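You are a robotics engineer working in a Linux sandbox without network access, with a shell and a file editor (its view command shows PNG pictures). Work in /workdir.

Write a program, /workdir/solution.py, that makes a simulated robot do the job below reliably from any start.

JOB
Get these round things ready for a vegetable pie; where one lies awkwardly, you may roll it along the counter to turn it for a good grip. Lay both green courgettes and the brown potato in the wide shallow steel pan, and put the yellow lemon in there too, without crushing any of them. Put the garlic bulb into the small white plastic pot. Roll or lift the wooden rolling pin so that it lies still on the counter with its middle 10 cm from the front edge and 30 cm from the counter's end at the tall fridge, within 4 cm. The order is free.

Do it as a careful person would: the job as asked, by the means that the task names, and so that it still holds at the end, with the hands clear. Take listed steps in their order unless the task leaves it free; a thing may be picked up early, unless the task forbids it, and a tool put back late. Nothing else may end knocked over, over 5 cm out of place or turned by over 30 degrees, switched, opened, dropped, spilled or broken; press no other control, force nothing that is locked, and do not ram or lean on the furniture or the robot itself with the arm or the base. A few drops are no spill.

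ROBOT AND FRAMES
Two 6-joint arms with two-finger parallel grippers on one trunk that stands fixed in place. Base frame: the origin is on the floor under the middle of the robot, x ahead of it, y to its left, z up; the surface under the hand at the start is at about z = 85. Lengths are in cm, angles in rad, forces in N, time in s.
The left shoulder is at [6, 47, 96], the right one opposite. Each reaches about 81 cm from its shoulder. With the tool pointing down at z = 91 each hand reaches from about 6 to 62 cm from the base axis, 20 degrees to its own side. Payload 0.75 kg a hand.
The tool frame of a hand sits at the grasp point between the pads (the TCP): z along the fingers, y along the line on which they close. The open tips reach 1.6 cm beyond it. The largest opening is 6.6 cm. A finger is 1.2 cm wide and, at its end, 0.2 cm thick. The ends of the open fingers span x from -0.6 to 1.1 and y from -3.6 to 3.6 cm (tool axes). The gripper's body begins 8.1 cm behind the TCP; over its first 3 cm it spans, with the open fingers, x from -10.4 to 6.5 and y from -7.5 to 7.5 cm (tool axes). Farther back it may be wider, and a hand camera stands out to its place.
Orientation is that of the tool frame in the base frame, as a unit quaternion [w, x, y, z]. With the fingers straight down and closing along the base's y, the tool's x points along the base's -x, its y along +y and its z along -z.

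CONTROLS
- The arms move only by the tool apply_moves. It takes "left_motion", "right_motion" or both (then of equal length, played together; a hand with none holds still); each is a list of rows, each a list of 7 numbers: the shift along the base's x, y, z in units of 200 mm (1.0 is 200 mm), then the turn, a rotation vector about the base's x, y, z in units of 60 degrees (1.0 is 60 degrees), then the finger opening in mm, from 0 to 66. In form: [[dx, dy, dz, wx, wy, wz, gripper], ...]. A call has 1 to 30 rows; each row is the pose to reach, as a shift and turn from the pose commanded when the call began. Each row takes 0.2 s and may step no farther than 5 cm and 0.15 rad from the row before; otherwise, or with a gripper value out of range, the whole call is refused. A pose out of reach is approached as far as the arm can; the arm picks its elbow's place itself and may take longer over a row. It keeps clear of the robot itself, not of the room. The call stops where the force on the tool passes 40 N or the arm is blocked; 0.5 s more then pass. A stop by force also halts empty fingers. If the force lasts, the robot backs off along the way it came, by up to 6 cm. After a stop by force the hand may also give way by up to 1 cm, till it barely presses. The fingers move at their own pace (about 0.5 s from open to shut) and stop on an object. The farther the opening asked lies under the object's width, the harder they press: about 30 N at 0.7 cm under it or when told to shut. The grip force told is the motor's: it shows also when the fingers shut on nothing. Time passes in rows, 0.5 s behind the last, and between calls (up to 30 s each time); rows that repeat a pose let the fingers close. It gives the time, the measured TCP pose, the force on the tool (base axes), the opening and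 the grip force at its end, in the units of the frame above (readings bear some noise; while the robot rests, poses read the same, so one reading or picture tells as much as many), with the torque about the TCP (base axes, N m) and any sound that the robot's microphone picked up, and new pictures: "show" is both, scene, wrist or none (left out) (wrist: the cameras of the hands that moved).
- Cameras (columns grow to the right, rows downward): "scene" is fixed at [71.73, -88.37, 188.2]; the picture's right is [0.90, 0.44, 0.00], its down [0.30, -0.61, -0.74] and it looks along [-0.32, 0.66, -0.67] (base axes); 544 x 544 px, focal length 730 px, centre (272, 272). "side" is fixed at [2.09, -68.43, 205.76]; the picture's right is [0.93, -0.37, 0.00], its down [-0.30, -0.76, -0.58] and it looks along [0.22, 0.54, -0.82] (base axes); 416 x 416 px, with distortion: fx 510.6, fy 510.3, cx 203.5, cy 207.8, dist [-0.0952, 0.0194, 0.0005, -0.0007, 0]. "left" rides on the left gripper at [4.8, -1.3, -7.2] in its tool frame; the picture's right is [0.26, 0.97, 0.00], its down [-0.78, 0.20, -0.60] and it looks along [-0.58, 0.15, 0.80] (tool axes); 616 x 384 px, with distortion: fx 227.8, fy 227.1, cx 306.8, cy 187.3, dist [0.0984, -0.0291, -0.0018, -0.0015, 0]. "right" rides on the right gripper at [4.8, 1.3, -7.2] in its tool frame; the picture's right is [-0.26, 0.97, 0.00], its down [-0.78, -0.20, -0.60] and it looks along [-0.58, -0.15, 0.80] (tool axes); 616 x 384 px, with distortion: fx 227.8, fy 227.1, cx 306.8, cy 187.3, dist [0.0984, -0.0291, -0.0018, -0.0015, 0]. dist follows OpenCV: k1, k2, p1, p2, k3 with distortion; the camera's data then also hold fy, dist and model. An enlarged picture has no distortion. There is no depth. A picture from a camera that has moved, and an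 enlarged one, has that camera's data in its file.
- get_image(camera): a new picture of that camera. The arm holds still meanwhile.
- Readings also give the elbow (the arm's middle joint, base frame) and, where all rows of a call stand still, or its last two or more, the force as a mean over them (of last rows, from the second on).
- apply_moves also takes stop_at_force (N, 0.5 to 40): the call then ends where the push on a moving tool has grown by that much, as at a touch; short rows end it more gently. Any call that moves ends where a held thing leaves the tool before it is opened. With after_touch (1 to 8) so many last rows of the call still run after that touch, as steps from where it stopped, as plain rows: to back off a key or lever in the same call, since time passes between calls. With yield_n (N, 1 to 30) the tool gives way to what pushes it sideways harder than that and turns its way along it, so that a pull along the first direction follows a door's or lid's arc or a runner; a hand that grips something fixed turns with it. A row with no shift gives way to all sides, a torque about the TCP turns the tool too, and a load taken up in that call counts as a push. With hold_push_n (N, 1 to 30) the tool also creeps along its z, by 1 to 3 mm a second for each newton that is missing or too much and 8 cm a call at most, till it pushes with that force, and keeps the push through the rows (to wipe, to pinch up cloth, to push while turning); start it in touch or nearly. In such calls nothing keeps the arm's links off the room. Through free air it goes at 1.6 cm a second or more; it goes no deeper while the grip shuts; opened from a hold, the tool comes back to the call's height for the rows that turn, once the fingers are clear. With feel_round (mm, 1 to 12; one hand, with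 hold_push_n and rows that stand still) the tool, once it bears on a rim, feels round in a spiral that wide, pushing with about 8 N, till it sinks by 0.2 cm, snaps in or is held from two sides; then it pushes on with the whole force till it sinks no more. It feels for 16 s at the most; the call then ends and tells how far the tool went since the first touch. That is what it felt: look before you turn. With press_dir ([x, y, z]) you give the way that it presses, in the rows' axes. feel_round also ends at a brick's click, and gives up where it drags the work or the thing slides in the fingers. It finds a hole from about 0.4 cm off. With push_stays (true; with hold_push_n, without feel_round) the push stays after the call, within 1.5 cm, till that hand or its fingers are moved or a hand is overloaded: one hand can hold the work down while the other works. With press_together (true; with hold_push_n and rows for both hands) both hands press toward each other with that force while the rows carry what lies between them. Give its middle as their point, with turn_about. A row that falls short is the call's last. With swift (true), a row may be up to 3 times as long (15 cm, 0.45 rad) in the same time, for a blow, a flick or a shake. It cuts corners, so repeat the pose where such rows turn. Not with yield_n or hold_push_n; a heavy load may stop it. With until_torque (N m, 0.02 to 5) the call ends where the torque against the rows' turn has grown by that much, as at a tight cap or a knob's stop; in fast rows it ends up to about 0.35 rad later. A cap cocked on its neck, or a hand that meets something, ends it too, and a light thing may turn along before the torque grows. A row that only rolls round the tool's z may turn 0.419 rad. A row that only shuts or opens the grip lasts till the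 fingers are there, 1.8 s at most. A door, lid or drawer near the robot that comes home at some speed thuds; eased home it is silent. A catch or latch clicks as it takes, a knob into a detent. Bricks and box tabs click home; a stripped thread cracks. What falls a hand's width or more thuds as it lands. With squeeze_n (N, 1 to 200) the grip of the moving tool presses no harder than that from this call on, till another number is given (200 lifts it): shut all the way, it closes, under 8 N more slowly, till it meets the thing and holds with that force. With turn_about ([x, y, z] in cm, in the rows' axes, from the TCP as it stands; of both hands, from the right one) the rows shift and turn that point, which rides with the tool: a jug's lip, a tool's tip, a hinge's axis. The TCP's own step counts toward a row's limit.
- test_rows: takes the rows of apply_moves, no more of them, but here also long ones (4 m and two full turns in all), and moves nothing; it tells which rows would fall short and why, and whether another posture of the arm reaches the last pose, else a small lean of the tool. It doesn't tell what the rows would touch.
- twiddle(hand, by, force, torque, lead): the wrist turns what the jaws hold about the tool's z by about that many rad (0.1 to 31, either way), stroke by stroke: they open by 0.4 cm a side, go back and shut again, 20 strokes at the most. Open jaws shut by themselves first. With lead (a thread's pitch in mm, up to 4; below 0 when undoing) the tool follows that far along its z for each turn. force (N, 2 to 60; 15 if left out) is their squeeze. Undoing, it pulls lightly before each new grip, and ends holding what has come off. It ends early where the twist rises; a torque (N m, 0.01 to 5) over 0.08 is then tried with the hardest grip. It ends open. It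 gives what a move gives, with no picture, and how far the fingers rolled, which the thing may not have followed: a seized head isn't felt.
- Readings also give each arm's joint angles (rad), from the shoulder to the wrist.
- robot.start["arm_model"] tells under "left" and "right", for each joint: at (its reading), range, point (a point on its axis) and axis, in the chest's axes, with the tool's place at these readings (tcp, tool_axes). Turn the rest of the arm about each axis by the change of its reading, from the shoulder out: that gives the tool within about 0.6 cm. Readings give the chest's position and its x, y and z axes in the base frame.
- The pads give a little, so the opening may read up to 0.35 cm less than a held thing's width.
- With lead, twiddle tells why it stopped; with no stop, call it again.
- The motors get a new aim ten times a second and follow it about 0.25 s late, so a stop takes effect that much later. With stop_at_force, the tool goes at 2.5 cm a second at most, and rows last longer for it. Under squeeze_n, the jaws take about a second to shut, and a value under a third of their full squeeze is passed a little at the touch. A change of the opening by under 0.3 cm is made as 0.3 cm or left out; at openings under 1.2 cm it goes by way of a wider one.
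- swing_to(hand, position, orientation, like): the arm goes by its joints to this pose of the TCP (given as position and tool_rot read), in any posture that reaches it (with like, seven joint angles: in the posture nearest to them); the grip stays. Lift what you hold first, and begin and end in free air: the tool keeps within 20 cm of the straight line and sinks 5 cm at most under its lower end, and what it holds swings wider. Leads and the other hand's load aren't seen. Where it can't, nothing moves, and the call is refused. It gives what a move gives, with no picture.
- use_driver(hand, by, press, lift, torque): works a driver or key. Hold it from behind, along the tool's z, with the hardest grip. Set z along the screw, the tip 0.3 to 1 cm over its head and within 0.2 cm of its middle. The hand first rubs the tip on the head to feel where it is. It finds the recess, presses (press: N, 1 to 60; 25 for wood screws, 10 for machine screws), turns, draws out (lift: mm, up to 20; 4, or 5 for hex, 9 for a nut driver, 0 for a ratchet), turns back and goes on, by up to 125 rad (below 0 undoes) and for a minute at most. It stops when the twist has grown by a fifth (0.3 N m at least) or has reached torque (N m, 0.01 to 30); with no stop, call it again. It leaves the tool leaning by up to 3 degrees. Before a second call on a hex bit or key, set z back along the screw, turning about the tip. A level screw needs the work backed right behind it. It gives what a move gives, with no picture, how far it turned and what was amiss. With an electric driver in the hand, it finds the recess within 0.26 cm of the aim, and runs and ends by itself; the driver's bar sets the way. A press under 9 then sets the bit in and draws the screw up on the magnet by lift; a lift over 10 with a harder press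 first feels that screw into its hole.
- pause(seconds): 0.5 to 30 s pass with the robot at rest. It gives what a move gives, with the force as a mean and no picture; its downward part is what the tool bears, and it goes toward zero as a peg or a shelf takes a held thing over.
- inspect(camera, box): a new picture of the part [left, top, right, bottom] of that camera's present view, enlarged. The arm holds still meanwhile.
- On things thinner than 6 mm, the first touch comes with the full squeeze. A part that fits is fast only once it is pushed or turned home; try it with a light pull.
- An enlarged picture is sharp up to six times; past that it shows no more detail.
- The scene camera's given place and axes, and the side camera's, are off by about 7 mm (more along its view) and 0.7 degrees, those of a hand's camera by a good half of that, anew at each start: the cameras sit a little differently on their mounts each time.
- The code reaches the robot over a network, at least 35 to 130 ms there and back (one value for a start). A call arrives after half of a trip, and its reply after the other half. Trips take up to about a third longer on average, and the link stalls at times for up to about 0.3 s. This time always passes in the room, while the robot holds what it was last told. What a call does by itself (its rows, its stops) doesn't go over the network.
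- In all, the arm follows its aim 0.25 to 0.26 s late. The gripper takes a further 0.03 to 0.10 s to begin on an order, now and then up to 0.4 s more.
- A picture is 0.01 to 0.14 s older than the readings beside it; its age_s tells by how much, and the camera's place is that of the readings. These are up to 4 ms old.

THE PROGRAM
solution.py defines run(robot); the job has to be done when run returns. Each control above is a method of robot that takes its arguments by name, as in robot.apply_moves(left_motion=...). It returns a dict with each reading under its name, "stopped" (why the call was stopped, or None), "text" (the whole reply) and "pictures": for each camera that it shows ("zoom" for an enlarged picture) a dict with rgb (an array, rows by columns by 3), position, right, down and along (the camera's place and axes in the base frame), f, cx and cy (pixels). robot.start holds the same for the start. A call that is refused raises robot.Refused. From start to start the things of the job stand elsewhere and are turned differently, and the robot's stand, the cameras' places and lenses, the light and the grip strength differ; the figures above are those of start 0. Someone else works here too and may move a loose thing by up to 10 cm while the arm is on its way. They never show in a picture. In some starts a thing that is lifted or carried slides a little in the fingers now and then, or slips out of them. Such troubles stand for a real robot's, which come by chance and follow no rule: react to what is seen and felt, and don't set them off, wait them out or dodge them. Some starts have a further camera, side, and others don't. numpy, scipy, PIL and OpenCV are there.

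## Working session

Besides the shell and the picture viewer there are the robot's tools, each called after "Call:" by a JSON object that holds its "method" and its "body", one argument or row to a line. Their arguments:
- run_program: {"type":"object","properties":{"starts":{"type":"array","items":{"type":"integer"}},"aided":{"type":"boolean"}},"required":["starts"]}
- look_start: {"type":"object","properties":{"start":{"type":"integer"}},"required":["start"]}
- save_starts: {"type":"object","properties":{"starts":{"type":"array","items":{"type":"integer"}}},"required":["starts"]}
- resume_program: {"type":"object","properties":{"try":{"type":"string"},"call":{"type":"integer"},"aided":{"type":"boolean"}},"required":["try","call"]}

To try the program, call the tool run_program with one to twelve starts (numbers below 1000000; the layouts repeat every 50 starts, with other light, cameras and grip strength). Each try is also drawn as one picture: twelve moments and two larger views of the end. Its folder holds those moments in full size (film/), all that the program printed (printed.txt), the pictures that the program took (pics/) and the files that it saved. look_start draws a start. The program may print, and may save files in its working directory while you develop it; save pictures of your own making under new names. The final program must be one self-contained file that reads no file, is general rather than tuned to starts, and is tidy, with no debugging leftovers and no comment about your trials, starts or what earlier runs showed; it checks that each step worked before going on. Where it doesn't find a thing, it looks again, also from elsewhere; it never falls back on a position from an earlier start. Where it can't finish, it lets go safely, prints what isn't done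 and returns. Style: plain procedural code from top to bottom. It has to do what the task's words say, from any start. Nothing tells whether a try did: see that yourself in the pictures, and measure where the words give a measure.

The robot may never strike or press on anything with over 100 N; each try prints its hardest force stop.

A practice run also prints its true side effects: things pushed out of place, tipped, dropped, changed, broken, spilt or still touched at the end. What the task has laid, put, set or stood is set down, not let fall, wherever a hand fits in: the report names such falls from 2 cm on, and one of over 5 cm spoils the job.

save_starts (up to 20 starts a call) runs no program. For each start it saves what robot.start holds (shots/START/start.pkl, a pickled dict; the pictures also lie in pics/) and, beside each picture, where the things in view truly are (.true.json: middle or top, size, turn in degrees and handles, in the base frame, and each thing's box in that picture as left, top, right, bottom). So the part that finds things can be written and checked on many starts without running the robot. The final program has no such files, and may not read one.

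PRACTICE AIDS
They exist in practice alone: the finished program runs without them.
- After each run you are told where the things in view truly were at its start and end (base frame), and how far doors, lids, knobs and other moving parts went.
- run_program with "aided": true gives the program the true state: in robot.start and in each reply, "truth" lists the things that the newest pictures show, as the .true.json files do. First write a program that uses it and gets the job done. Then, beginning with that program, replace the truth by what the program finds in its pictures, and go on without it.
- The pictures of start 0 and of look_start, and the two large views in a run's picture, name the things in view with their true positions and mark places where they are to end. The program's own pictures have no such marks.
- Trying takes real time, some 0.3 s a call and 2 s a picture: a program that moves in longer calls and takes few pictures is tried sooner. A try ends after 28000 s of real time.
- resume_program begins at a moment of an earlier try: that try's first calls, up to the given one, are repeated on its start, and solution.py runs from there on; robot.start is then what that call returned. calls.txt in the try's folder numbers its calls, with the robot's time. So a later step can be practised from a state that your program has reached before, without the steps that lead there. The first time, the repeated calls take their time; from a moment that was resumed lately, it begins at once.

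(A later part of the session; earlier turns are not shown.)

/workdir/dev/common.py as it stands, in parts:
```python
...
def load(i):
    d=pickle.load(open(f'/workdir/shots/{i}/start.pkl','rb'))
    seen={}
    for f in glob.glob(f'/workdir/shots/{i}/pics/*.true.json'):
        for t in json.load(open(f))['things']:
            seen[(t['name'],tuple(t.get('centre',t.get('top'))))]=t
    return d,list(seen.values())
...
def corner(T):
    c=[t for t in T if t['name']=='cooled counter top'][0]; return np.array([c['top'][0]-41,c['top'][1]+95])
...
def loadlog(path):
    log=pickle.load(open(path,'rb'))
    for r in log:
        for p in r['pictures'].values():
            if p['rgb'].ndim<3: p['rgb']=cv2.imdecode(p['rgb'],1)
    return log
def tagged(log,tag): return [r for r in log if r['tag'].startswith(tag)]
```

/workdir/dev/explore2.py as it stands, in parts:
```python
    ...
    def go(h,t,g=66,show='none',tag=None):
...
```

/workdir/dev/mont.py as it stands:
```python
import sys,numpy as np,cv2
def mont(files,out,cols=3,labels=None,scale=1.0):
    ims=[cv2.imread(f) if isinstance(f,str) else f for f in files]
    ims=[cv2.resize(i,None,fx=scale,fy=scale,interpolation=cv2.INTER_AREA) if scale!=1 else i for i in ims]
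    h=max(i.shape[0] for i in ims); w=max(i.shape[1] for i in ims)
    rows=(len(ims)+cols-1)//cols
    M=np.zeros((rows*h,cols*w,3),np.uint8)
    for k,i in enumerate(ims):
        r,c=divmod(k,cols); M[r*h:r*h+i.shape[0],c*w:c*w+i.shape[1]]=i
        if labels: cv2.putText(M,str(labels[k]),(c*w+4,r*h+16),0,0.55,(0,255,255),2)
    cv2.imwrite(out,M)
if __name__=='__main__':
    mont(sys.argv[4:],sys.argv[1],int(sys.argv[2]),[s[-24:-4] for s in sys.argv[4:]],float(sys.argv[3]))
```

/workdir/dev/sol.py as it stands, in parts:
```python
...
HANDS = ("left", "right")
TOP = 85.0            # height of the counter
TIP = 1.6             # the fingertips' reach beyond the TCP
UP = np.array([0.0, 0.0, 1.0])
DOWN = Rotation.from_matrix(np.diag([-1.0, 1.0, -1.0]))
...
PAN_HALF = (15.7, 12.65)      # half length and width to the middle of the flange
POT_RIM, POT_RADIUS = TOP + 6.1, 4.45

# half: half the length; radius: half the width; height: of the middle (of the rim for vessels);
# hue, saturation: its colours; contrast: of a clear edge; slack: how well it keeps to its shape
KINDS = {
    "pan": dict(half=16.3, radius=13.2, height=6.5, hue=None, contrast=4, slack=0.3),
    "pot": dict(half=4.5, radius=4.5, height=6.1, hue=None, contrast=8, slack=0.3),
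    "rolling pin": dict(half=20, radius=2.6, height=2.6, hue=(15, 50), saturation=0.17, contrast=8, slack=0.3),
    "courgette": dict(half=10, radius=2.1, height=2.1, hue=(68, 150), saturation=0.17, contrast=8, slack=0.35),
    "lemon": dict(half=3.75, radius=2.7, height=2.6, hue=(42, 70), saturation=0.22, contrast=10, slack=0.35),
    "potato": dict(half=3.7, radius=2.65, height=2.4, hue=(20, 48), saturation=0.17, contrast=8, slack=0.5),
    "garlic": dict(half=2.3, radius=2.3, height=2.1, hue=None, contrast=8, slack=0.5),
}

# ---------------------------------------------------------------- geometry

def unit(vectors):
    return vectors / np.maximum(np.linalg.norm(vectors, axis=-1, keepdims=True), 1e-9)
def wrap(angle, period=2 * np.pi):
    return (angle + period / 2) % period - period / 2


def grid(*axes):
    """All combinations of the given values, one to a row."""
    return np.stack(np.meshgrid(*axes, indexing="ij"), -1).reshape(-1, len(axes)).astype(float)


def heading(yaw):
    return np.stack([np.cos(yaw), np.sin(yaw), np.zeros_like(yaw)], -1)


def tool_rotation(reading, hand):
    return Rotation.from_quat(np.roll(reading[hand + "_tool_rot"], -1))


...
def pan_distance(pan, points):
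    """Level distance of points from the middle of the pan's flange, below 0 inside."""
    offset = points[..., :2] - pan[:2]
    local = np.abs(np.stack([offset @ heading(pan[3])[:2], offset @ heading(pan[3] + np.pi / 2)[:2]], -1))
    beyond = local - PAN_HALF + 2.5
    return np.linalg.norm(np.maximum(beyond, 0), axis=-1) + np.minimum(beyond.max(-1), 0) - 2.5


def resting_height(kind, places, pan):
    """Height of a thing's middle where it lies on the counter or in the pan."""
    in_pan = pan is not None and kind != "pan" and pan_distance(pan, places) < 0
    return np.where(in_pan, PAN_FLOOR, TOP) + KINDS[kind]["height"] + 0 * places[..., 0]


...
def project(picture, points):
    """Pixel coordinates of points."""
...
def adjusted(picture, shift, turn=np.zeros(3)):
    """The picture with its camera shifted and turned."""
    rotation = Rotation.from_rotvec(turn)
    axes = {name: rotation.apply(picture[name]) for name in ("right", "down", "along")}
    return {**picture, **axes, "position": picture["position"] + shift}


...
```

```bash
cd /workdir && ls runs/003_start1 runs/003_start1/* | head -40; ls shots/0 shots/0/pics; python3 -c "
import json;print(json.dumps(json.load(open('shots/0/pics/'+sorted(__import__('os').listdir('shots/0/pics'))[0])))[:1500])"; python3 - <<'E'
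import sys; sys.path.insert(0,'dev')
from common import *
d,T=load(0)
for t in T: print(t)
print(d['arm_model']['left'])
E
```

```text
runs/003_start1/calls.txt
runs/003_start1/film.png
runs/003_start1/log.pkl
runs/003_start1/printed.txt
runs/003_start1/solution.py

runs/003_start1:
calls.txt
film
film.png
log.pkl
pics
printed.txt
solution.py

runs/003_start1/film:
00_0s.png
01_6s.png
02_12s.png
03_19s.png
04_31s.png
05_37s.png
06_47s.png
07_54s.png
08_65s.png
09_72s.png
10_80s.png
11_80s.png

runs/003_start1/pics:
000_left.json
000_left.png
000_right.json
000_right.png
000_scene.json
000_scene.png
000_side.json
000_side.png
004_scene.json
004_scene.png
shots/0:
pics
start.pkl

shots/0/pics:
000_left.json
000_left.png
000_left.true.json
000_right.json
000_right.png
000_right.true.json
000_scene.json
000_scene.png
000_scene.true.json
000_side.json
000_side.png
000_side.true.json
{"position": [30.52, 28.81, 117.51], "right": [-0.2541, 0.9671, 0.0107], "down": [0.7817, 0.1988, 0.591], "along": [0.5695, 0.1586, -0.8065], "f": 227.8, "cx": 306.8, "cy": 187.3, "fy": 227.1, "dist": [0.0984, -0.0291, -0.0018, -0.0015, 0], "model": "radial", "age_s": 0.086}
{'name': 'courgette', 'centre': [46.2, -14.9, 87.1], 'size': [20.0, 4.2, 4.1], 'yaw': -159.0, 'tilt': 0, 'foot_top_z': [85.0, 89.1]}
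{'name': 'wide steel pan', 'centre': [52.5, 8.1, 88.2], 'size': [32.5, 26.5, 6.5], 'yaw': -174.0, 'tilt': 0, 'foot_top_z': [85.0, 91.5], 'box': [-22, -16, 209, 252]}
{'name': 'courgette', 'centre': [43.0, 31.4, 87.1], 'size': [20.0, 4.2, 4.1], 'yaw': 0.0, 'tilt': 0, 'foot_top_z': [85.0, 89.1], 'box': [269, 52, 333, 190]}
{'name': 'unpeeled potato', 'centre': [35.8, 41.1, 87.4], 'size': [7.5, 5.8, 4.8], 'yaw': 18.0, 'tilt': 0, 'foot_top_z': [85.0, 89.8], 'box': [360, 71, 409, 133]}
{'name': 'garlic', 'centre': [29.1, 48.8, 87.1], 'size': [4.8, 5.0, 4.5], 'yaw': -93.0, 'tilt': 45, 'foot_top_z': [83.7, 90.5], 'box': [447, 39, 504, 90]}
{'name': 'deli pot', 'centre': [59.4, 30.6, 88.1], 'size': [9.2, 8.8, 6.1], 'yaw': -86.0, 'tilt': 0, 'foot_top_z': [85.0, 91.1], 'box': [234, 189, 290, 246]}
{'name': 'lemon', 'centre': [37.2, -31.2, 87.6], 'size': [7.9, 5.6, 5.4], 'yaw': -159.0, 'tilt': 22, 'foot_top_z': [83.6, 91.6]}
{'name': 'rolling pin', 'centre': [23.6, 5.0, 87.6], 'size': [40.0, 5.2, 5.2], 'yaw': 86.0, 'tilt': 0, 'foot_top_z': [85.0, 90.2]}
{'name': 'cooled counter top', 'top': [61.0, -40.0, 85.0], 'size': [184.0, 78.0], 'yaw': -90.0}
{'name': 'burger bun', 'centre': [68.7, 40.6, 87.1], 'corners': [[72.8, 40.8, 87.6], [70.9, 44.3, 87.6], [64.8, 41.8, 87.0], [67.2, 36.5, 87.6]], 'top_z': 89.3, 'box': [283, 237, 319, 270]}
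{'at': [0.52255, -0.0569, 0.0, 1.49924, -0.00122, 1.71164, 0.52098], 'range': [[-3.05433, 3.05433], [-1.81514, 1.22173], [0.0, 0.0], [0.03491, 3.10669], [-3.05433, 3.05433], [-1.8326, 2.19911], [-3.05433, 3.05433]], 'point': [[6.0, 47.0, -4.8], [6.0, 47.0, 0.0], [6.0, 47.0, 0.0], [9.67, 44.88, 30.29], [26.86, 34.98, 32.85], [35.46, 30.03, 34.13], [35.35, 30.11, 23.66]], 'axis': [[0.0, 0.0, -1.0], [0.4991, 0.8665, 0.0], [0.0, 0.0, 0.0], [0.4991, 0.8665, 0.0], [-0.8594, 0.495, -0.128], [0.499, 0.8666, 0.0011], [0.0102, -0.0072, 0.9999]], 'slides': [False, False, False, False, False, False, False], 'tcp': [35.26, 30.18, 14.16], 'tool_axes': [[-1.0, 0.0006, 0.0094], [0.0007, 1.0, 0.0072], [-0.0094, 0.0072, -0.9999]]}
```

View /workdir/start0/pics/000_scene.png

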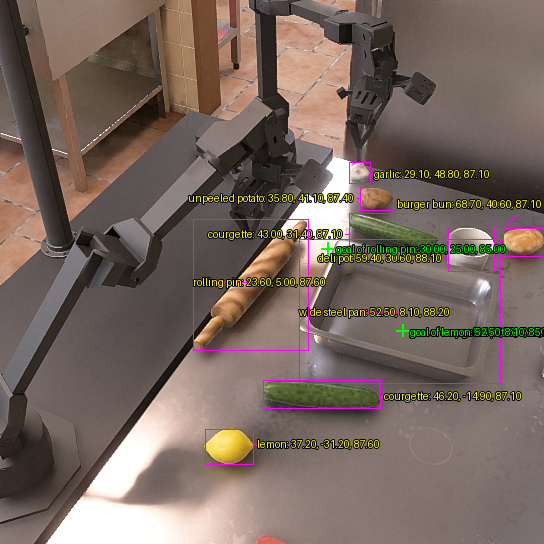

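```bash
cd /workdir
python3 - <<'E'
import sys; sys.path.insert(0,'dev')
from common import *
ims=[]
for i in range(20):
    d,T=load(i); c=corner(T)
    s=f"{i} c={c} "
    im=np.full((80*4,130*4,3),255,np.uint8)
    P=lambda p:(int((70-p[1])*4),int((85-p[0])*4))
    cv2.line(im,P((c[0],-60)),P(c),(0,0,0));cv2.line(im,P((90,c[1])),P(c),(0,0,0))
    for y in(47,-47): cv2.circle(im,P((6,y)),58*4,(200,200,200))
    cv2.circle(im,P(c+(10,-30)),4,(0,0,255),-1)
    for t in T:
        if 'centre' not in t: continue
        if 'size' in t:
            col={'cour':(0,140,0),'wide':(90,90,90),'unpe':(30,80,130),'garl':(200,0,200),'deli':(200,100,0),'lemo':(0,200,230),'roll':(60,130,200)}.get(t['name'][:4],(0,0,0))
            u=np.array([np.cos(np.radians(t['yaw'])),np.sin(np.radians(t['yaw']))]);v=u[::-1]*[-1,1]
            pts=[P(np.array(t['centre'][:2])+a*u*t['size'][0]/2+b*v*t['size'][1]/2) for a,b in((1,1),(1,-1),(-1,-1),(-1,1))]
            cv2.polylines(im,[np.array(pts)],True,col,2)
        else: cv2.circle(im,P(t['centre']),16,(0,0,0))
    ims.append(im)
mont(ims,'dev/a.jpg',4,[str(i) for i in range(20)],.85)
E
```

```text
(no output)
```

View /workdir/dev/a.jpg

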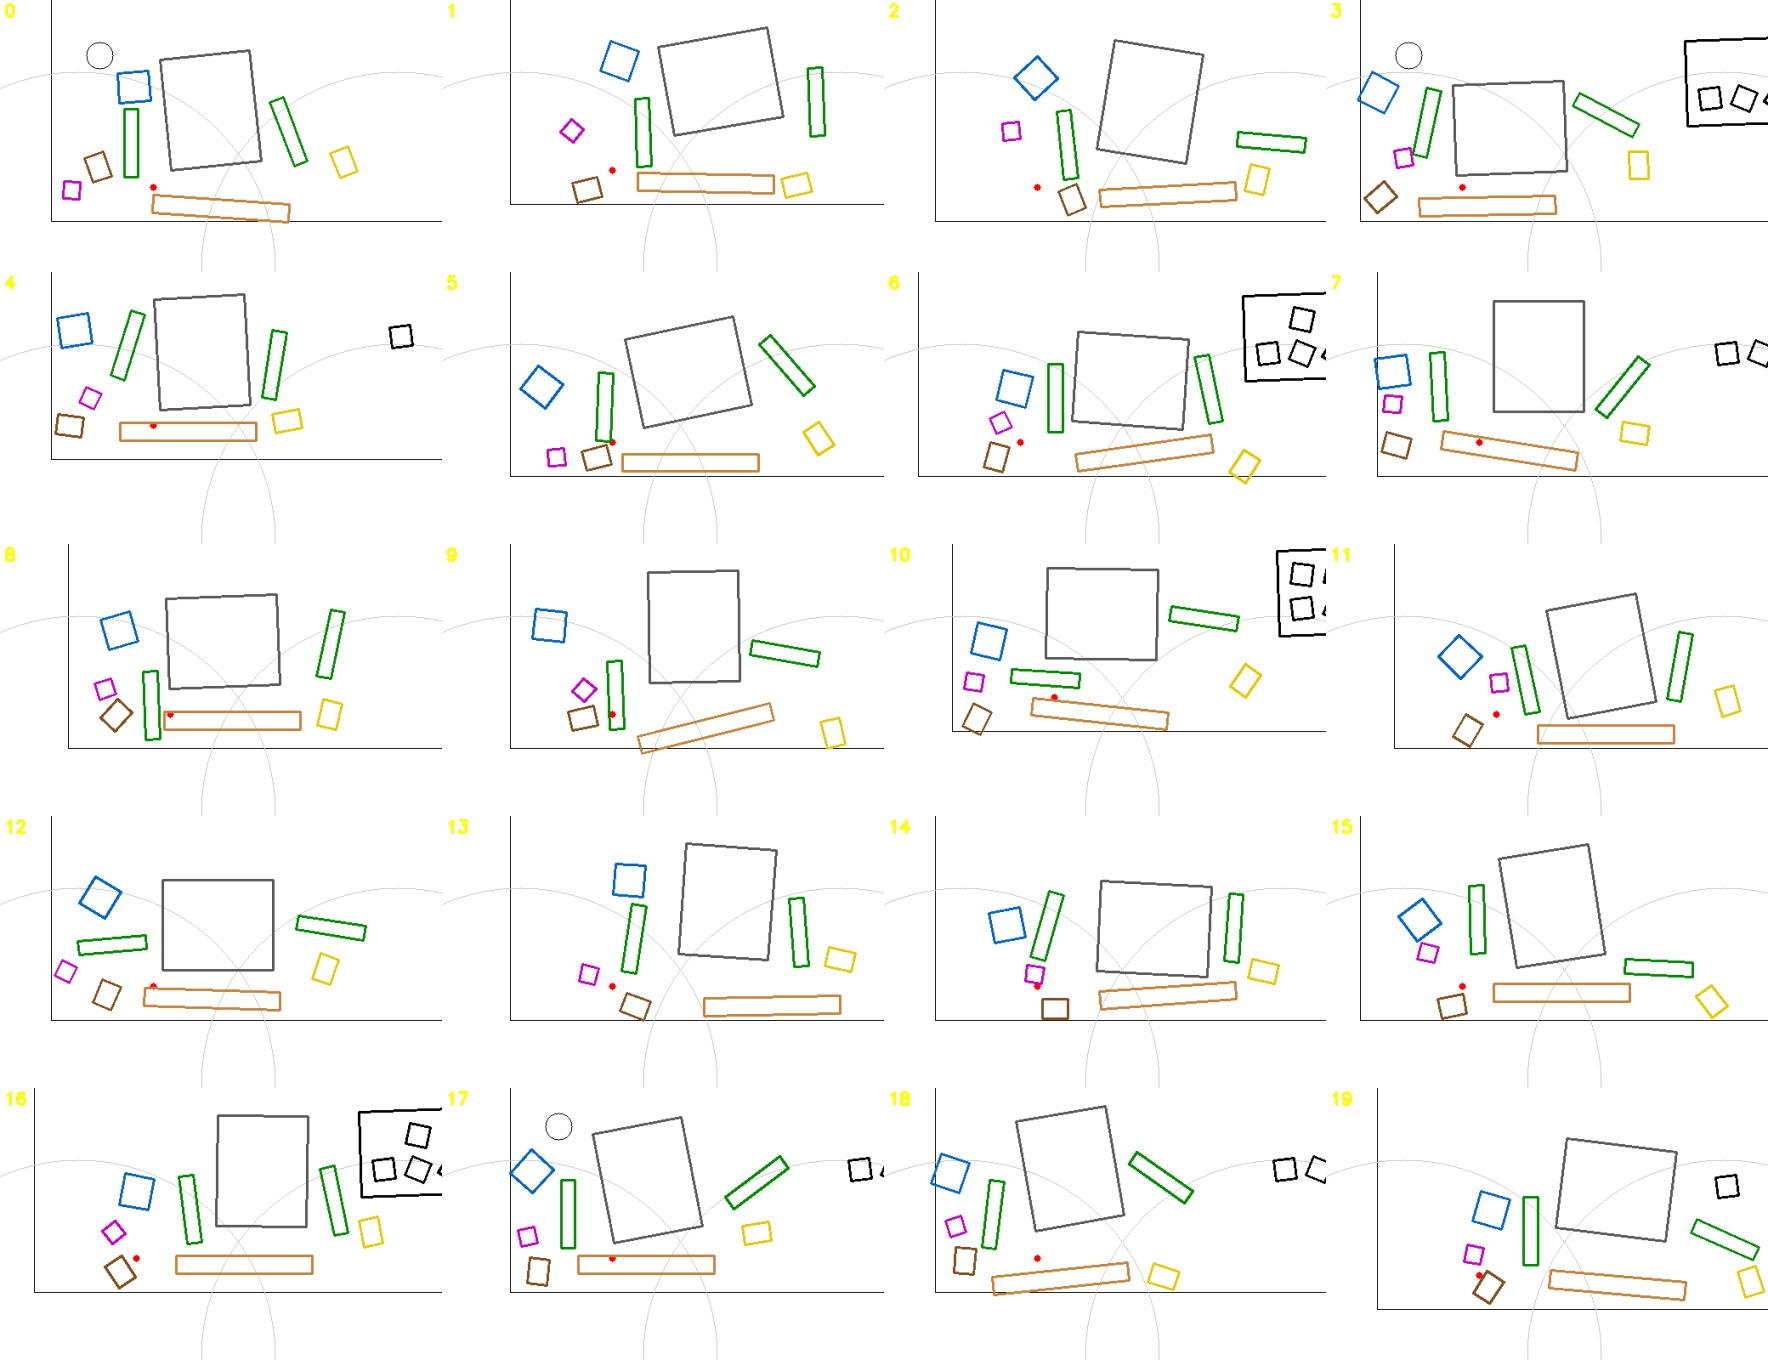

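```bash
cd /workdir && python3 - <<'E'
import sys; sys.path.insert(0,'dev')
from common import *
import sol as S
cal=pickle.load(open('dev/cal.pkl','rb'))
ims=[]
for i,idx in((2,0),(2,2),(5,1),(1,3)):
    L=loadlog(f'runs/003_start{i}/log.pkl'); r=tagged(L,'open')[idx]; h=r['hand']
    p=S.adjusted(r['pictures']['zoom'],*cal[i][0]); im=p['rgb'][...,::-1].copy()
    im=np.clip((im/255.)**.6*255,0,255).astype(np.uint8)
    pts=[]
    for hh in (0,1.2,2.4,3.6,4.8,6.4,8):
        t=min(hh,4.8)
        for x in(-.3-.19*t,.8+.21*t):
            for s in(-1,1): pts.append((x,s*(3.3+.15+.47*t),1.6-hh))
    n=len(pts)
    pts+=[(x,s*y,z) for s in(-1,1) for x,y,z in((2,7.5,-8.1),(-2,7.5,-8.1),(6.5,2.5,-8.1),(4.8,2.5,-7),(-10.4,3,-8.1))]
    for k,q in enumerate(S.project(p,r[h+'_position']+S.tool_rotation(r,h).apply(pts))): cv2.circle(im,tuple(np.round(q).astype(int)),3,(0,255,255) if k<n else (0,0,255),-1)
    ims.append(im)
mont(ims,'dev/a.jpg',2,None,1)
E
ls runs/003_start2/film runs/002_start0
```

```text
runs/002_start0:
calls.txt
film.png
log.pkl
printed.txt
solution.py

runs/003_start2/film:
00_0s.png
01_7s.png
02_13s.png
03_23s.png
04_29s.png
05_41s.png
06_49s.png
07_62s.png
08_68s.png
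09_80s.png
10_86s.png
11_87s.png
```

View /workdir/dev/a.jpg

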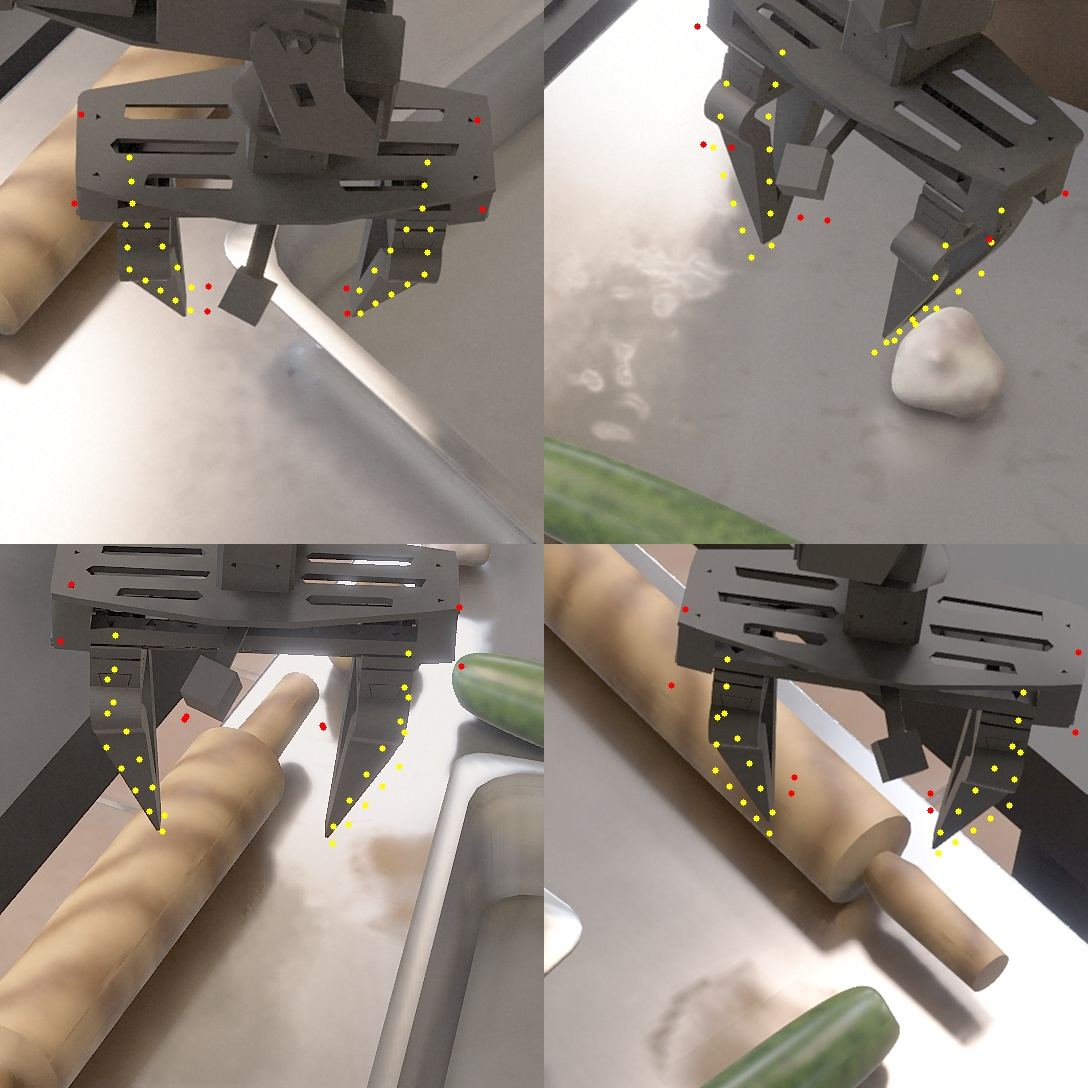

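```bash
cd /workdir && cat > dev/p_3_plan.py <<'E'


# ---------------------------------------------------------------- planning

def pose_rotation(poses):
    return Rotation.from_euler("ZXY", poses[..., 3:]) * DOWN


def azimuth(hand, places):
    return np.arctan2(places[..., 1] - SHOULDERS[hand][1], places[..., 0] - SHOULDERS[hand][0])


def stretch(hand, positions, pointing):
    """Distance from the shoulder to the wrist."""
    return np.linalg.norm(positions - 20 * pointing - SHOULDERS[hand], axis=-1)


def hand_points(opening):
    """Points on the outside of the fingers and of the gripper's body, in tool axes."""
    points = []
    for side in (-1, 1):
        for height in (0, 1.2, 2.4, 3.6, 4.8, 6.4):
            taper = min(height, 4.8)
            points += [(x, side * (opening / 2 + 0.15 + 0.47 * taper), TIP - height)
                       for x in (-0.3 - 0.19 * taper, 0.8 + 0.21 * taper)]
        points += [(2.2, side * 7.5, -8.1), (-2.2, side * 7.5, -8.1), (3, side * 3.5, -8.1), (6.3, side * 2, -7.8),
                   (4.6, side * 2, -6.6), (-10.4, side * 3, -8.1), (-6, side * 3, -8.1)]
    return np.array(points)


def girth(kind, along):
    """Radius of a thing at a distance from its middle."""
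    return np.where(np.abs(along) > 14, 1.2, KINDS[kind]["radius"])


def beads(kind, spots):
    """Middles and radii of balls that fill a thing at each of the spots."""
    core = KINDS[kind]["half"] - KINDS[kind]["radius"] + 1.4 * (kind == "rolling pin")
    along = np.linspace(-core, core, 1 + int(np.ceil(core / 1.4)) + (core > 0))
    return spots[..., None, :3] + along[:, None] * heading(spots[..., None, 3]), girth(kind, 1.15 * along)


def clearance(kind, spot, points, inside=False):
    """How far points stay from a thing and from all that is under it; inside: from the pan's walls."""
    if kind in ("pan", "pot"):
        rise, rounding = points[..., 2] - spot[2], 0
        if kind == "pot":
            level = np.linalg.norm(points[..., :2] - spot[:2], axis=-1) - POT_RADIUS - 0.1
        else:
            level = pan_distance(spot, points)
            level = np.where(inside, 0.2 * np.minimum(rise, 0) - level, level) - 0.55
    else:
        x, y, rise = np.moveaxis(points - spot[..., :3], -1, 0)
        cos, sin = np.cos(spot[..., 3]), np.sin(spot[..., 3])
        along = x * cos + y * sin
        rounding = girth(kind, along)
        level = np.hypot(np.maximum(np.abs(along) + rounding - KINDS[kind]["half"], 0), y * cos - x * sin)
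    return np.hypot(np.maximum(level, 0), np.maximum(rise, 0)) + np.minimum(np.maximum(level, rise), 0) - rounding


def tightness(gap):
    """Cost of passing something by this gap."""
    return 3 * np.exp(-np.maximum(gap, -1) / 0.5) + 10 * np.maximum(-1 - gap, 0)


def crowding(points, radii, others):
    """Cost of rows of balls, each row being one piece that comes down among the other things."""
    cost = np.zeros(len(points))
    for kind, spot in others:
        inside = kind == "pan" and pan_distance(spot, points[:, :1]) < 0
        gap = (clearance(kind, spot, points, inside) - radii).min(1)
        cost += tightness(gap + LEEWAY * (kind in VEGETABLES))
    return cost


def holding_poses(kind, spots, angles, opening, offset=None):
    """Poses with the given angles that hold a thing at the spots, and how far each is raised to spare the tips.

    offset is the place of the thing's middle in tool axes."""
    axes = pose_rotation(np.c_[np.zeros_like(angles), angles]).as_matrix()
    if offset is None:
        offset = [0.25, 0, KINDS[kind]["grip"] - KINDS[kind]["height"]]
    positions = spots[:, :3] - axes @ offset
    lowest = positions[:, 2] + (axes[:, 2] @ hand_points(opening).T).min(1)
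    raised = np.maximum(spots[:, 2] - KINDS[kind]["height"] + 0.5 - lowest, 0)
    return np.c_[positions + raised[:, None] * UP, angles], axes, raised


def holds(kind, spots, hand, others):
    """For each spot and each of PITCHES, the cost and the pose of the hand's best hold on a thing there."""
    opening = 2 * KINDS[kind]["radius"] + 1
    tilts = grid(PITCHES, ROLLS, [0, np.pi])
    each, tilt = np.repeat(spots, len(tilts), 0), np.tile(tilts, (len(spots), 1))
    angles = np.c_[each[:, 3] + tilt[:, 2], tilt[:, 1], tilt[:, 0]]
    poses, axes, raised = holding_poses(kind, each, angles, opening)
    twist = np.abs(wrap(poses[:, 3] - azimuth(hand, poses)))
    far = stretch(hand, poses[:, :3] + 4 * UP, axes[:, :, 2])
    cost = (1.5 * np.exp(np.minimum(far - REACH + 0.3, 3) / 0.5) + np.maximum(23 - far, 0) / 2 + 2 * raised ** 2
            + 3 * poses[:, 5] ** 2 + 8 * poses[:, 4] ** 2 + 3 * np.maximum(twist - 1.6, 0) ** 2)
    usable = (twist < 2.3) & (far < REACH + 0.4)
    points = poses[usable, None, :3] + hand_points(opening) @ axes[usable].transpose(0, 2, 1)
    cost[usable] += crowding(points, 0, others)
    cost = np.where(usable, cost, NEVER).reshape(len(spots), len(PITCHES), -1)
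    best = cost.argmin(2)[..., None, None]
    return cost.min(2), np.take_along_axis(poses.reshape(*cost.shape, 6), best, 2)[:, :, 0]


def picks(kind, spot, hand, others):
    """For each of PITCHES, the cost and the pose of the hand's best grasp on a thing where it lies."""
    turns = np.arange(0, np.pi, np.pi / 12) if kind == "garlic" else np.zeros(1)
    cost, poses = holds(kind, spot + turns[:, None] * [0, 0, 0, 1], hand, others)
    return cost.min(0), poses[cost.argmin(0), np.arange(len(PITCHES))]


def repitching(kind):
    """Cost of taking a thing up at one pitch and setting it down at another."""
    lever = KINDS[kind]["half"] - KINDS[kind]["radius"] + 0.8
    return (lever * (PITCHES[:, None] - PITCHES)) ** 2


def routes(kind, spot, ends, end_costs, others):
    """The cost of bringing a thing to each of the ends in one go, with the hand and its two poses for it."""
    found = []
    for hand in HANDS:
        pick_costs, pick_poses = picks(kind, spot, hand, others)
        costs, poses = end_costs[hand]
        total = (pick_costs[:, None] + repitching(kind) + costs[:, None]).reshape(len(ends), -1)
        first, second = np.divmod(total.argmin(1), len(PITCHES))
        found.append((total.min(1), pick_poses[first], poses[np.arange(len(ends)), second]))
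    side = (found[1][0] < found[0][0]).astype(int)
    return (side, *(np.array(column)[side, np.arange(len(ends))] for column in zip(*found)))


def placings(kind, spots, others, extra=0):
    """For each hand, the costs and poses of setting a thing down at the spots."""
    room = crowding(*beads(kind, spots), others) + extra
    table = {}
    for hand in HANDS:
        costs, poses = np.full((len(spots), len(PITCHES)), NEVER), np.zeros((len(spots), len(PITCHES), 6))
        tried = (room < 25) & (np.linalg.norm(spots[:, :2] - SHOULDERS[hand][:2], axis=1) < 73)
        if tried.any():
            costs[tried], poses[tried] = holds(kind, spots[tried], hand, others)
        table[hand] = (costs + room[:, None], poses)
    return table


def pan_spots(kind, pan, step):
    """Spots all over the floor of the pan."""
    x, y, yaw = grid(np.arange(-11, 11.1, step), np.arange(-8, 8.1, step),
                     np.arange(0, np.pi, np.pi / (12 if kind == "courgette" else 6))).T
    places = pan[:3] + x[:, None] * heading(pan[3]) + y[:, None] * heading(pan[3] + np.pi / 2)
    spots = np.c_[places[:, :2], resting_height(kind, places, pan), pan[3] + yaw]
    return spots[crowding(*beads(kind, spots), [("pan", pan)]) < 3]


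def share_pan(things):
    """A spot in the pan for each vegetable, so that all have room; those in it stay unless they block it."""
    pan = things["pan"]
    tables, options = {}, []
    for name in FOR_PAN:
        kind, spot = KIND_OF[name], things[name]
        if kind not in tables:
            spots = pan_spots(kind, pan, 1.0 if kind == "courgette" else 1.33)
            tables[kind] = spots, placings(kind, spots, [("pan", pan)])
        spots, table = tables[kind]
        _, cost, _, poses = routes(kind, spot, spots, table, [("pan", pan)])
        for costs, held in table.values():
            relayed = costs.min(1) + RELAY + 3 < cost
            cost[relayed] = costs.min(1)[relayed] + RELAY + 3
            poses[relayed] = held[relayed, costs.argmin(1)[relayed]]
        kept = np.argsort(cost + np.random.default_rng(0).uniform(0, 4, len(cost)))[:400]
        tips = hand_points(2 * KINDS[kind]["radius"] + 1)[[2, 3, 6, 7, 21, 22, 25, 26]]
        fingers = poses[kept, None, :3] + tips @ pose_rotation(poses[kept]).as_matrix().transpose(0, 2, 1)
        spots, cost = spots[kept], cost[kept]
        if pan_distance(pan, spot) < 0:
            spots, cost = np.vstack([spot, spots]), np.r_[0, cost + 2 * RELAY]
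            fingers = np.vstack([fingers[:1] + 50 * UP, fingers])
        options.append((kind, spots, cost, fingers))
    clash = {}
    for i, (kind, spots, _, fingers) in enumerate(options):
        middles, radii = beads(kind, spots)
        points = np.hstack([middles, fingers]).astype(np.float32)
        radii = np.r_[radii, np.zeros(fingers.shape[1])].astype(np.float32)
        for j, (other, places, _, _) in enumerate(options):
            if i != j:
                gaps = clearance(other, places[:, None, None].astype(np.float32), points) - radii
                clash[i, j] = tightness(gaps.min(2) + LEEWAY)
                if pan_distance(pan, things[FOR_PAN[i]]) < 0 and pan_distance(pan, things[FOR_PAN[j]]) < 0:
                    clash[i, j][0, 0] = 0
    clash = {(i, j): np.maximum(clash[i, j], clash[j, i].T) for i, j in clash}
    order = range(len(options))
    choice = [np.random.default_rng(i).integers(len(options[i][2]), size=800) for i in order]
    for i in 4 * list(order):
        choice[i] = (options[i][2] + sum(clash[i, j][choice[j]] for j in order if j != i)).argmin(1)
    total = sum(options[i][2][choice[i]] + sum(clash[i, j][choice[j], choice[i]] for j in range(i)) for i in order)
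    DEBUG['pan']=total.min()
    return {name: options[i][1][choice[i][total.argmin()]] for i, name in enumerate(FOR_PAN)}


def pot_placings(pot):
    """For each hand, the costs and poses that put the fingertips just inside the pot."""
    table = {}
    for hand in HANDS:
        pitches = np.linspace(-0.7, 0, 15)
        angles = np.c_[np.full(len(pitches), azimuth(hand, pot)), 0 * pitches, pitches]
        axes = pose_rotation(np.c_[np.zeros_like(angles), angles]).as_matrix()
        poses = np.c_[pot[:3] - axes @ [0.25, 0, TIP - POT_DIP], angles]
        far = stretch(hand, poses[:, :3] + 4 * UP, axes[:, :, 2])
        costs = np.where(far < REACH + 0.4, 1.5 * np.exp(np.minimum(far - REACH + 0.3, 3) / 0.5) + 5 * pitches ** 2, NEVER)
        nearest = np.abs(PITCHES - pitches[costs.argmin()]).argmin()
        table[hand] = (np.where(np.arange(len(PITCHES)) == nearest, costs.min(), NEVER)[None],
                       np.tile(poses[costs.argmin()], (1, len(PITCHES), 1)))
    return table


def pin_goal(corner):
    return corner[:3] + 10 * heading(corner[3]) - 30 * heading(corner[3] + np.pi / 2)


def is_done(name, things, corner):
    spot = things[name]
    if name == "rolling pin":
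        return np.linalg.norm(spot[:2] - pin_goal(corner)[:2]) < 2.5
    if name == "garlic":
        return np.linalg.norm(spot[:2] - things["pot"][:2]) < 3.5
    return pan_distance(things["pan"], spot) < 0


def counter_spots(kind, corner, pan, ys):
    """Spots on the front part of the counter where a thing may be put down for a while."""
    x, y, yaw = grid(corner[0] + np.arange(6, 32, 2), ys, np.arange(0, np.pi, np.pi / 12)).T
    spots = np.c_[x, y, np.full(len(x), TOP + KINDS[kind]["height"]), yaw]
    middles = beads(kind, spots)[0]
    overhang = 7 * (kind == "rolling pin")
    return spots[(middles[..., 0].min(1) > corner[0] + 5 - overhang) & (middles[..., 0].max(1) < corner[0] + 36)
                 & (middles[..., 1].max(1) < corner[1] - 6) & (pan_distance(pan, spots) > 0)]


def transfer(name, spots, table, things):
    """The cheapest way to take a thing to one of the spots in one go."""
    others = [(KIND_OF[other], spot) for other, spot in things.items() if other != name]
    sides, costs, grasps, releases = routes(KIND_OF[name], things[name], spots, table, others)
    best = costs.argmin()
    return dict(name=name, cost=costs[best], hand=HANDS[sides[best]], grasp=grasps[best], release=releases[best],
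                spot=spots[best])


def next_transfer(things, corner):
    """The best next step: a thing to its place, else to where a hand can take it on, else out of the pin's way."""
    pan, goal = things["pan"], pin_goal(corner)
    shares = share_pan(things) if not all(is_done(name, things, corner) for name in FOR_PAN) else {}
    steps, waiting = [], []
    for name in MOVABLE:
        kind = KIND_OF[name]
        if is_done(name, things, corner) and np.array_equal(shares.get(name, things[name]), things[name]):
            continue
        others = [(KIND_OF[other], spot) for other, spot in things.items() if other != name]
        if name == "garlic":
            ends, table = things["pot"][None], pot_placings(things["pot"])
        elif name == "rolling pin":
            x, y, turn = grid(np.arange(-1.5, 1.6, 0.5), [-1, 0, 1], np.arange(-0.6, 0.61, 0.1)).T
            ends = np.c_[goal[0] + x, goal[1] + y, 0 * x + TOP + KINDS[kind]["height"], corner[3] + np.pi / 2 + turn]
            table = placings(kind, ends, others, 0.6 * (x ** 2 + y ** 2) + 4 * turn ** 2)
        else:
            ends = shares[name][None]
            table = placings(kind, ends, others)
        steps.append(transfer(name, ends, table, things))
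        waiting.append((name, others, np.min([costs.min(0) for costs, _ in table.values()], 0), table))
    if min(step["cost"] for step in steps) < EASY:
        return min(steps, key=lambda step: step["cost"])
    for name, others, _, final in waiting:
        kind = KIND_OF[name]
        spots = counter_spots(kind, corner, pan, np.arange(-24, 25, 2))
        if name in FOR_PAN:
            spots = np.vstack([spots, pan_spots(kind, pan, 2)])
        table = placings(kind, spots, others)
        onward = np.min([(table[hand][0][:, :, None] + repitching(kind) + final[hand][0].min(0)).min((1, 2))
                         for hand in HANDS], 0)
        table = {hand: (costs + onward[:, None] + RELAY, poses) for hand, (costs, poses) in table.items()}
        steps.append({**transfer(name, spots, table, things), "relay": 1})
    return min(steps, key=lambda step: step["cost"])
E
python3 - <<'E'
import re
s=open('/workdir/dev/p_0_head.py').read()
s=s.replace('''POT_RIM, POT_RADIUS = TOP + 6.1, 4.45
''','''POT_RIM, POT_RADIUS = TOP + 6.1, 4.45
POT_DIP = 2.8                 # how far the fingertips go into the pot

SHOULDERS = {"left": np.array([6.0, 47, 96]), "right": np.array([6.0, -47, 96])}
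REACH = 59.6                  # from the shoulder to the wrist
PITCHES = np.radians([12, 0, -12, -22, -30, -37])
ROLLS = np.radians([-20, -10, 0, 10, 20])
LEEWAY = 0.4                  # a vegetable that is brushed rolls aside
EASY, RELAY, NEVER = 6.0, 2.0, 1000.0     # costs
DEBUG={}
''')
for k,g in(('"rolling pin": dict(half=20, radius=2.6, height=2.6,',2.45),('"courgette": dict(half=10, radius=2.1, height=2.1,',2.4),('"lemon": dict(half=3.75, radius=2.7, height=2.6,',2.5),('"potato": dict(half=3.7, radius=2.65, height=2.4,',2.45),('"garlic": dict(half=2.3, radius=2.3, height=2.1,',2.6)):
    s=s.replace(k,k+f' grip={g},')
s=s.replace('''

# ---------------------------------------------------------------- geometry''','''VEGETABLES = ("courgette", "potato", "lemon")
FOR_PAN = ("first courgette", "second courgette", "potato", "lemon")
MOVABLE = FOR_PAN + ("garlic", "rolling pin")
KIND_OF = {name: "courgette" if "courgette" in name else name for name in ("pan", "pot") + MOVABLE}


# ---------------------------------------------------------------- geometry''',1)
open('/workdir/dev/p_0_head.py','w').write(s)
E
cat > dev/t_plan.py <<'E'
import sys,time; sys.path.insert(0,'/workdir/dev')
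from common import *
import sol as S
N={'wide steel pan':'pan','deli pot':'pot','unpeeled potato':'potato'}
def truthings(T):
    th={}
    for t in T:
        n=N.get(t['name'],t['name'])
        if n=='courgette': n='second courgette' if 'first courgette' in th else 'first courgette'
        if n in S.KIND_OF: th[n]=np.r_[t['centre'][:2],85+S.KINDS[S.KIND_OF[n]]['height'],np.radians(t['yaw'])]
    return th,np.r_[corner(T),85,0]
def draw(th,c,steps):
    im=np.full((70*4,115*4,3),255,np.uint8); P=lambda p:(int((65-p[1])*4),int((83-p[0])*4))
    cv2.line(im,P((c[0],-60)),P(c),(0,0,0));cv2.line(im,P((90,c[1])),P(c),(0,0,0))
    for n,s in th.items():
        k=S.KIND_OF[n]; col={'courgette':(0,140,0),'pan':(90,90,90),'potato':(30,80,130),'garlic':(200,0,200),'pot':(200,100,0),'lemon':(0,200,230),'rolling pin':(60,130,200)}[k]
        if k=='pan': cv2.polylines(im,[np.array([P(s[:3]+a*15.15*S.heading(s[3])+b*12.1*S.heading(s[3]+np.pi/2)) for a,b in((1,1),(1,-1),(-1,-1),(-1,1))])],True,col,1)
        else:
            for m,r in zip(*S.beads(k,s)): cv2.circle(im,P(m),int(r*4),col,-1)
    for st in steps:
        for q in st['release'][:3]+S.pose_rotation(st['release']).apply(S.hand_points(5.5)[[0,1,8,9,19,20,27,28]]): cv2.circle(im,P(q),1,(0,0,255) if st['hand']=='left' else (255,0,0),-1)
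    return im
def simulate(th,c,tag):
    out=[];steps=[];t0=time.time()
    for k in range(12):
        if all(S.is_done(n,th,c) for n in S.MOVABLE): break
        st=S.next_transfer(th,c); steps.append(st)
        if k==0: out.append(f"pan{S.DEBUG['pan']:.0f}")
        if st is None: out.append('STUCK'); steps.pop(); break
        th[st['name']]=st['spot'].copy()
        out.append(f"{st['name'][:3]}{'*'*st.get('relay',0)}:{st['hand'][0]}{st['cost']:.1f}({np.degrees(st['release'][5]):.0f},{np.degrees(st['release'][4]):.0f})")
    print(tag,' '.join(out),f'{time.time()-t0:.0f}s',flush=True)
    return draw(th,c,steps)
if __name__=='__main__':
    ims=[simulate(*truthings(load(int(i))[1]),i) for i in sys.argv[1:]]
    mont(ims,'dev/a.jpg',4,sys.argv[1:],.9)
E
cat dev/p_*.py > dev/sol.py; python3 dev/t_plan.py $(seq 0 19)
```

```text
0 pan9 gar:l0.1(-6,-0) pot:l0.1(0,0) rol:l0.3(0,0) sec:l2.3(-22,10) lem:r2.4(-37,0) fir:r4.3(-30,-10) 40s
1 pan15 lem:r0.4(-12,0) rol:l1.3(-12,0) fir:r1.8(-22,0) gar:l2.6(-37,-0) sec*:l5.0(0,0) sec:r3.0(-37,0) pot*:l6.5(0,0) pot:r3.9(-37,10) 60s
2 pan9 lem:r0.1(0,0) gar:l0.6(-17,-0) fir:r2.3(-30,-10) pot:r3.0(-22,0) rol:l1.7(-22,0) sec:l5.0(-37,-10) 38s
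3 pan9 gar:l0.0(0,0) sec:l0.2(0,0) pot:l0.4(-12,0) rol:l2.8(0,10) lem:r2.8(-30,-10) fir*:r2.9(-12,0) fir:l0.7(0,0) 69s
4 pan16 rol:l0.7(0,0) gar:l0.8(-20,-0) pot:l1.2(0,10) sec:l2.7(-30,0) lem:l5.6(-22,-10) fir*:r6.8(-22,0) fir:l3.2(-30,-10) 48s
5 pan7 gar:l0.0(0,0) lem:r1.1(-12,10) pot:l1.3(-12,-10) fir:r1.4(-22,0) sec:l3.3(-37,0) rol:l0.1(0,0) 37s
6 pan6 gar:l0.0(0,0) fir:r0.5(-12,0) lem:r1.3(-22,0) rol:l1.4(-12,0) pot:l1.6(-22,-10) sec:l2.6(-22,0) 47s
7 pan16 gar:l0.0(0,0) rol:l0.1(0,0) pot:l1.4(0,10) sec:l3.0(-37,0) lem:r4.6(-30,-10) fir*:r5.4(0,0) fir:l3.4(-37,0) 43s
8 pan9 gar:l0.0(-3,-0) pot:l0.7(0,0) lem:r2.4(-37,0) sec:l2.6(-30,0) rol:l0.0(0,0) fir:r3.2(-30,10) 37s
9 pan17 gar:l0.1(-6,-0) lem:r2.4(-12,-10) pot:l3.0(-22,10) fir:r4.3(-37,10) sec*:l6.7(0,0) rol:l1.3(-12,0) sec:r7.1(-37,0) 49s
10 pan26 gar:l0.0(0,0) rol:l1.7(0,10) pot:l4.4(-30,-10) sec:l7.4(-37,10) lem:r7.5(-30,-20) fir*:r9.7(-12,0) fir:l6.8(-37,-10) 63s
11 pan9 gar:l0.0(0,0) lem:r0.4(0,0) fir:r0.5(-12,0) rol:l2.6(-22,0) pot:l2.7(-22,10) sec:r5.9(-37,0) 45s
Still running in the background as job /tmp/bash_jobs.1000/203e53e42e49 (pid 1368).
```

```bash
tail -8 /tmp/bash_jobs.1000/203e53e42e49/stdout; cat /tmp/bash_jobs.1000/203e53e42e49/stderr
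```

```text
12 pan7 gar:l0.1(-6,-0) pot:l0.3(-12,0) rol:l0.1(0,0) sec:l0.6(-12,0) lem:r1.4(-12,10) fir:r4.5(-37,-10) 50s
13 pan11 lem:r0.4(0,0) pot:r1.5(-22,0) fir:r1.6(-22,0) gar:l2.8(-40,-0) rol*:r2.1(0,0) rol:l0.1(0,0) sec*:l6.6(0,0) sec:r4.5(-37,-10) 65s
14 pan8 gar:l0.0(0,0) lem:r0.1(0,0) fir:r0.3(0,0) rol:l2.3(-30,0) sec:l3.3(-37,0) pot:r5.9(-22,0) 54s
15 pan13 gar:l0.0(0,0) pot:l0.9(-12,0) rol:l0.0(0,0) lem:r3.3(-22,10) sec:l3.3(-37,0) fir:r5.3(-37,10) 41s
16 pan17 gar:l0.0(0,0) lem:r1.3(-12,0) rol:l2.3(0,0) fir:r3.2(-37,0) pot:l5.6(-30,10) sec*:l8.7(0,0) sec:r6.7(-37,10) 47s
17 pan13 gar:l0.0(-3,-0) pot:l0.1(0,0) rol:l0.8(-12,0) sec:l1.9(-22,0) lem:r3.9(-30,-10) fir*:r5.6(0,0) fir:l3.3(-37,0) 48s
18 pan11 gar:l0.0(-3,-0) pot:l0.4(0,0) rol:l0.1(0,0) lem:l1.7(-22,0) sec:l1.8(-22,0) fir*:r7.2(-22,0) fir:l4.1(-37,0) 46s
19 pan10 gar:l0.0(0,0) lem:r0.1(0,0) fir:r0.6(-12,0) sec:r4.4(-30,0) pot*:l2.6(0,0) pot:r0.5(-12,0) rol:l2.0(-30,0) 54s
```

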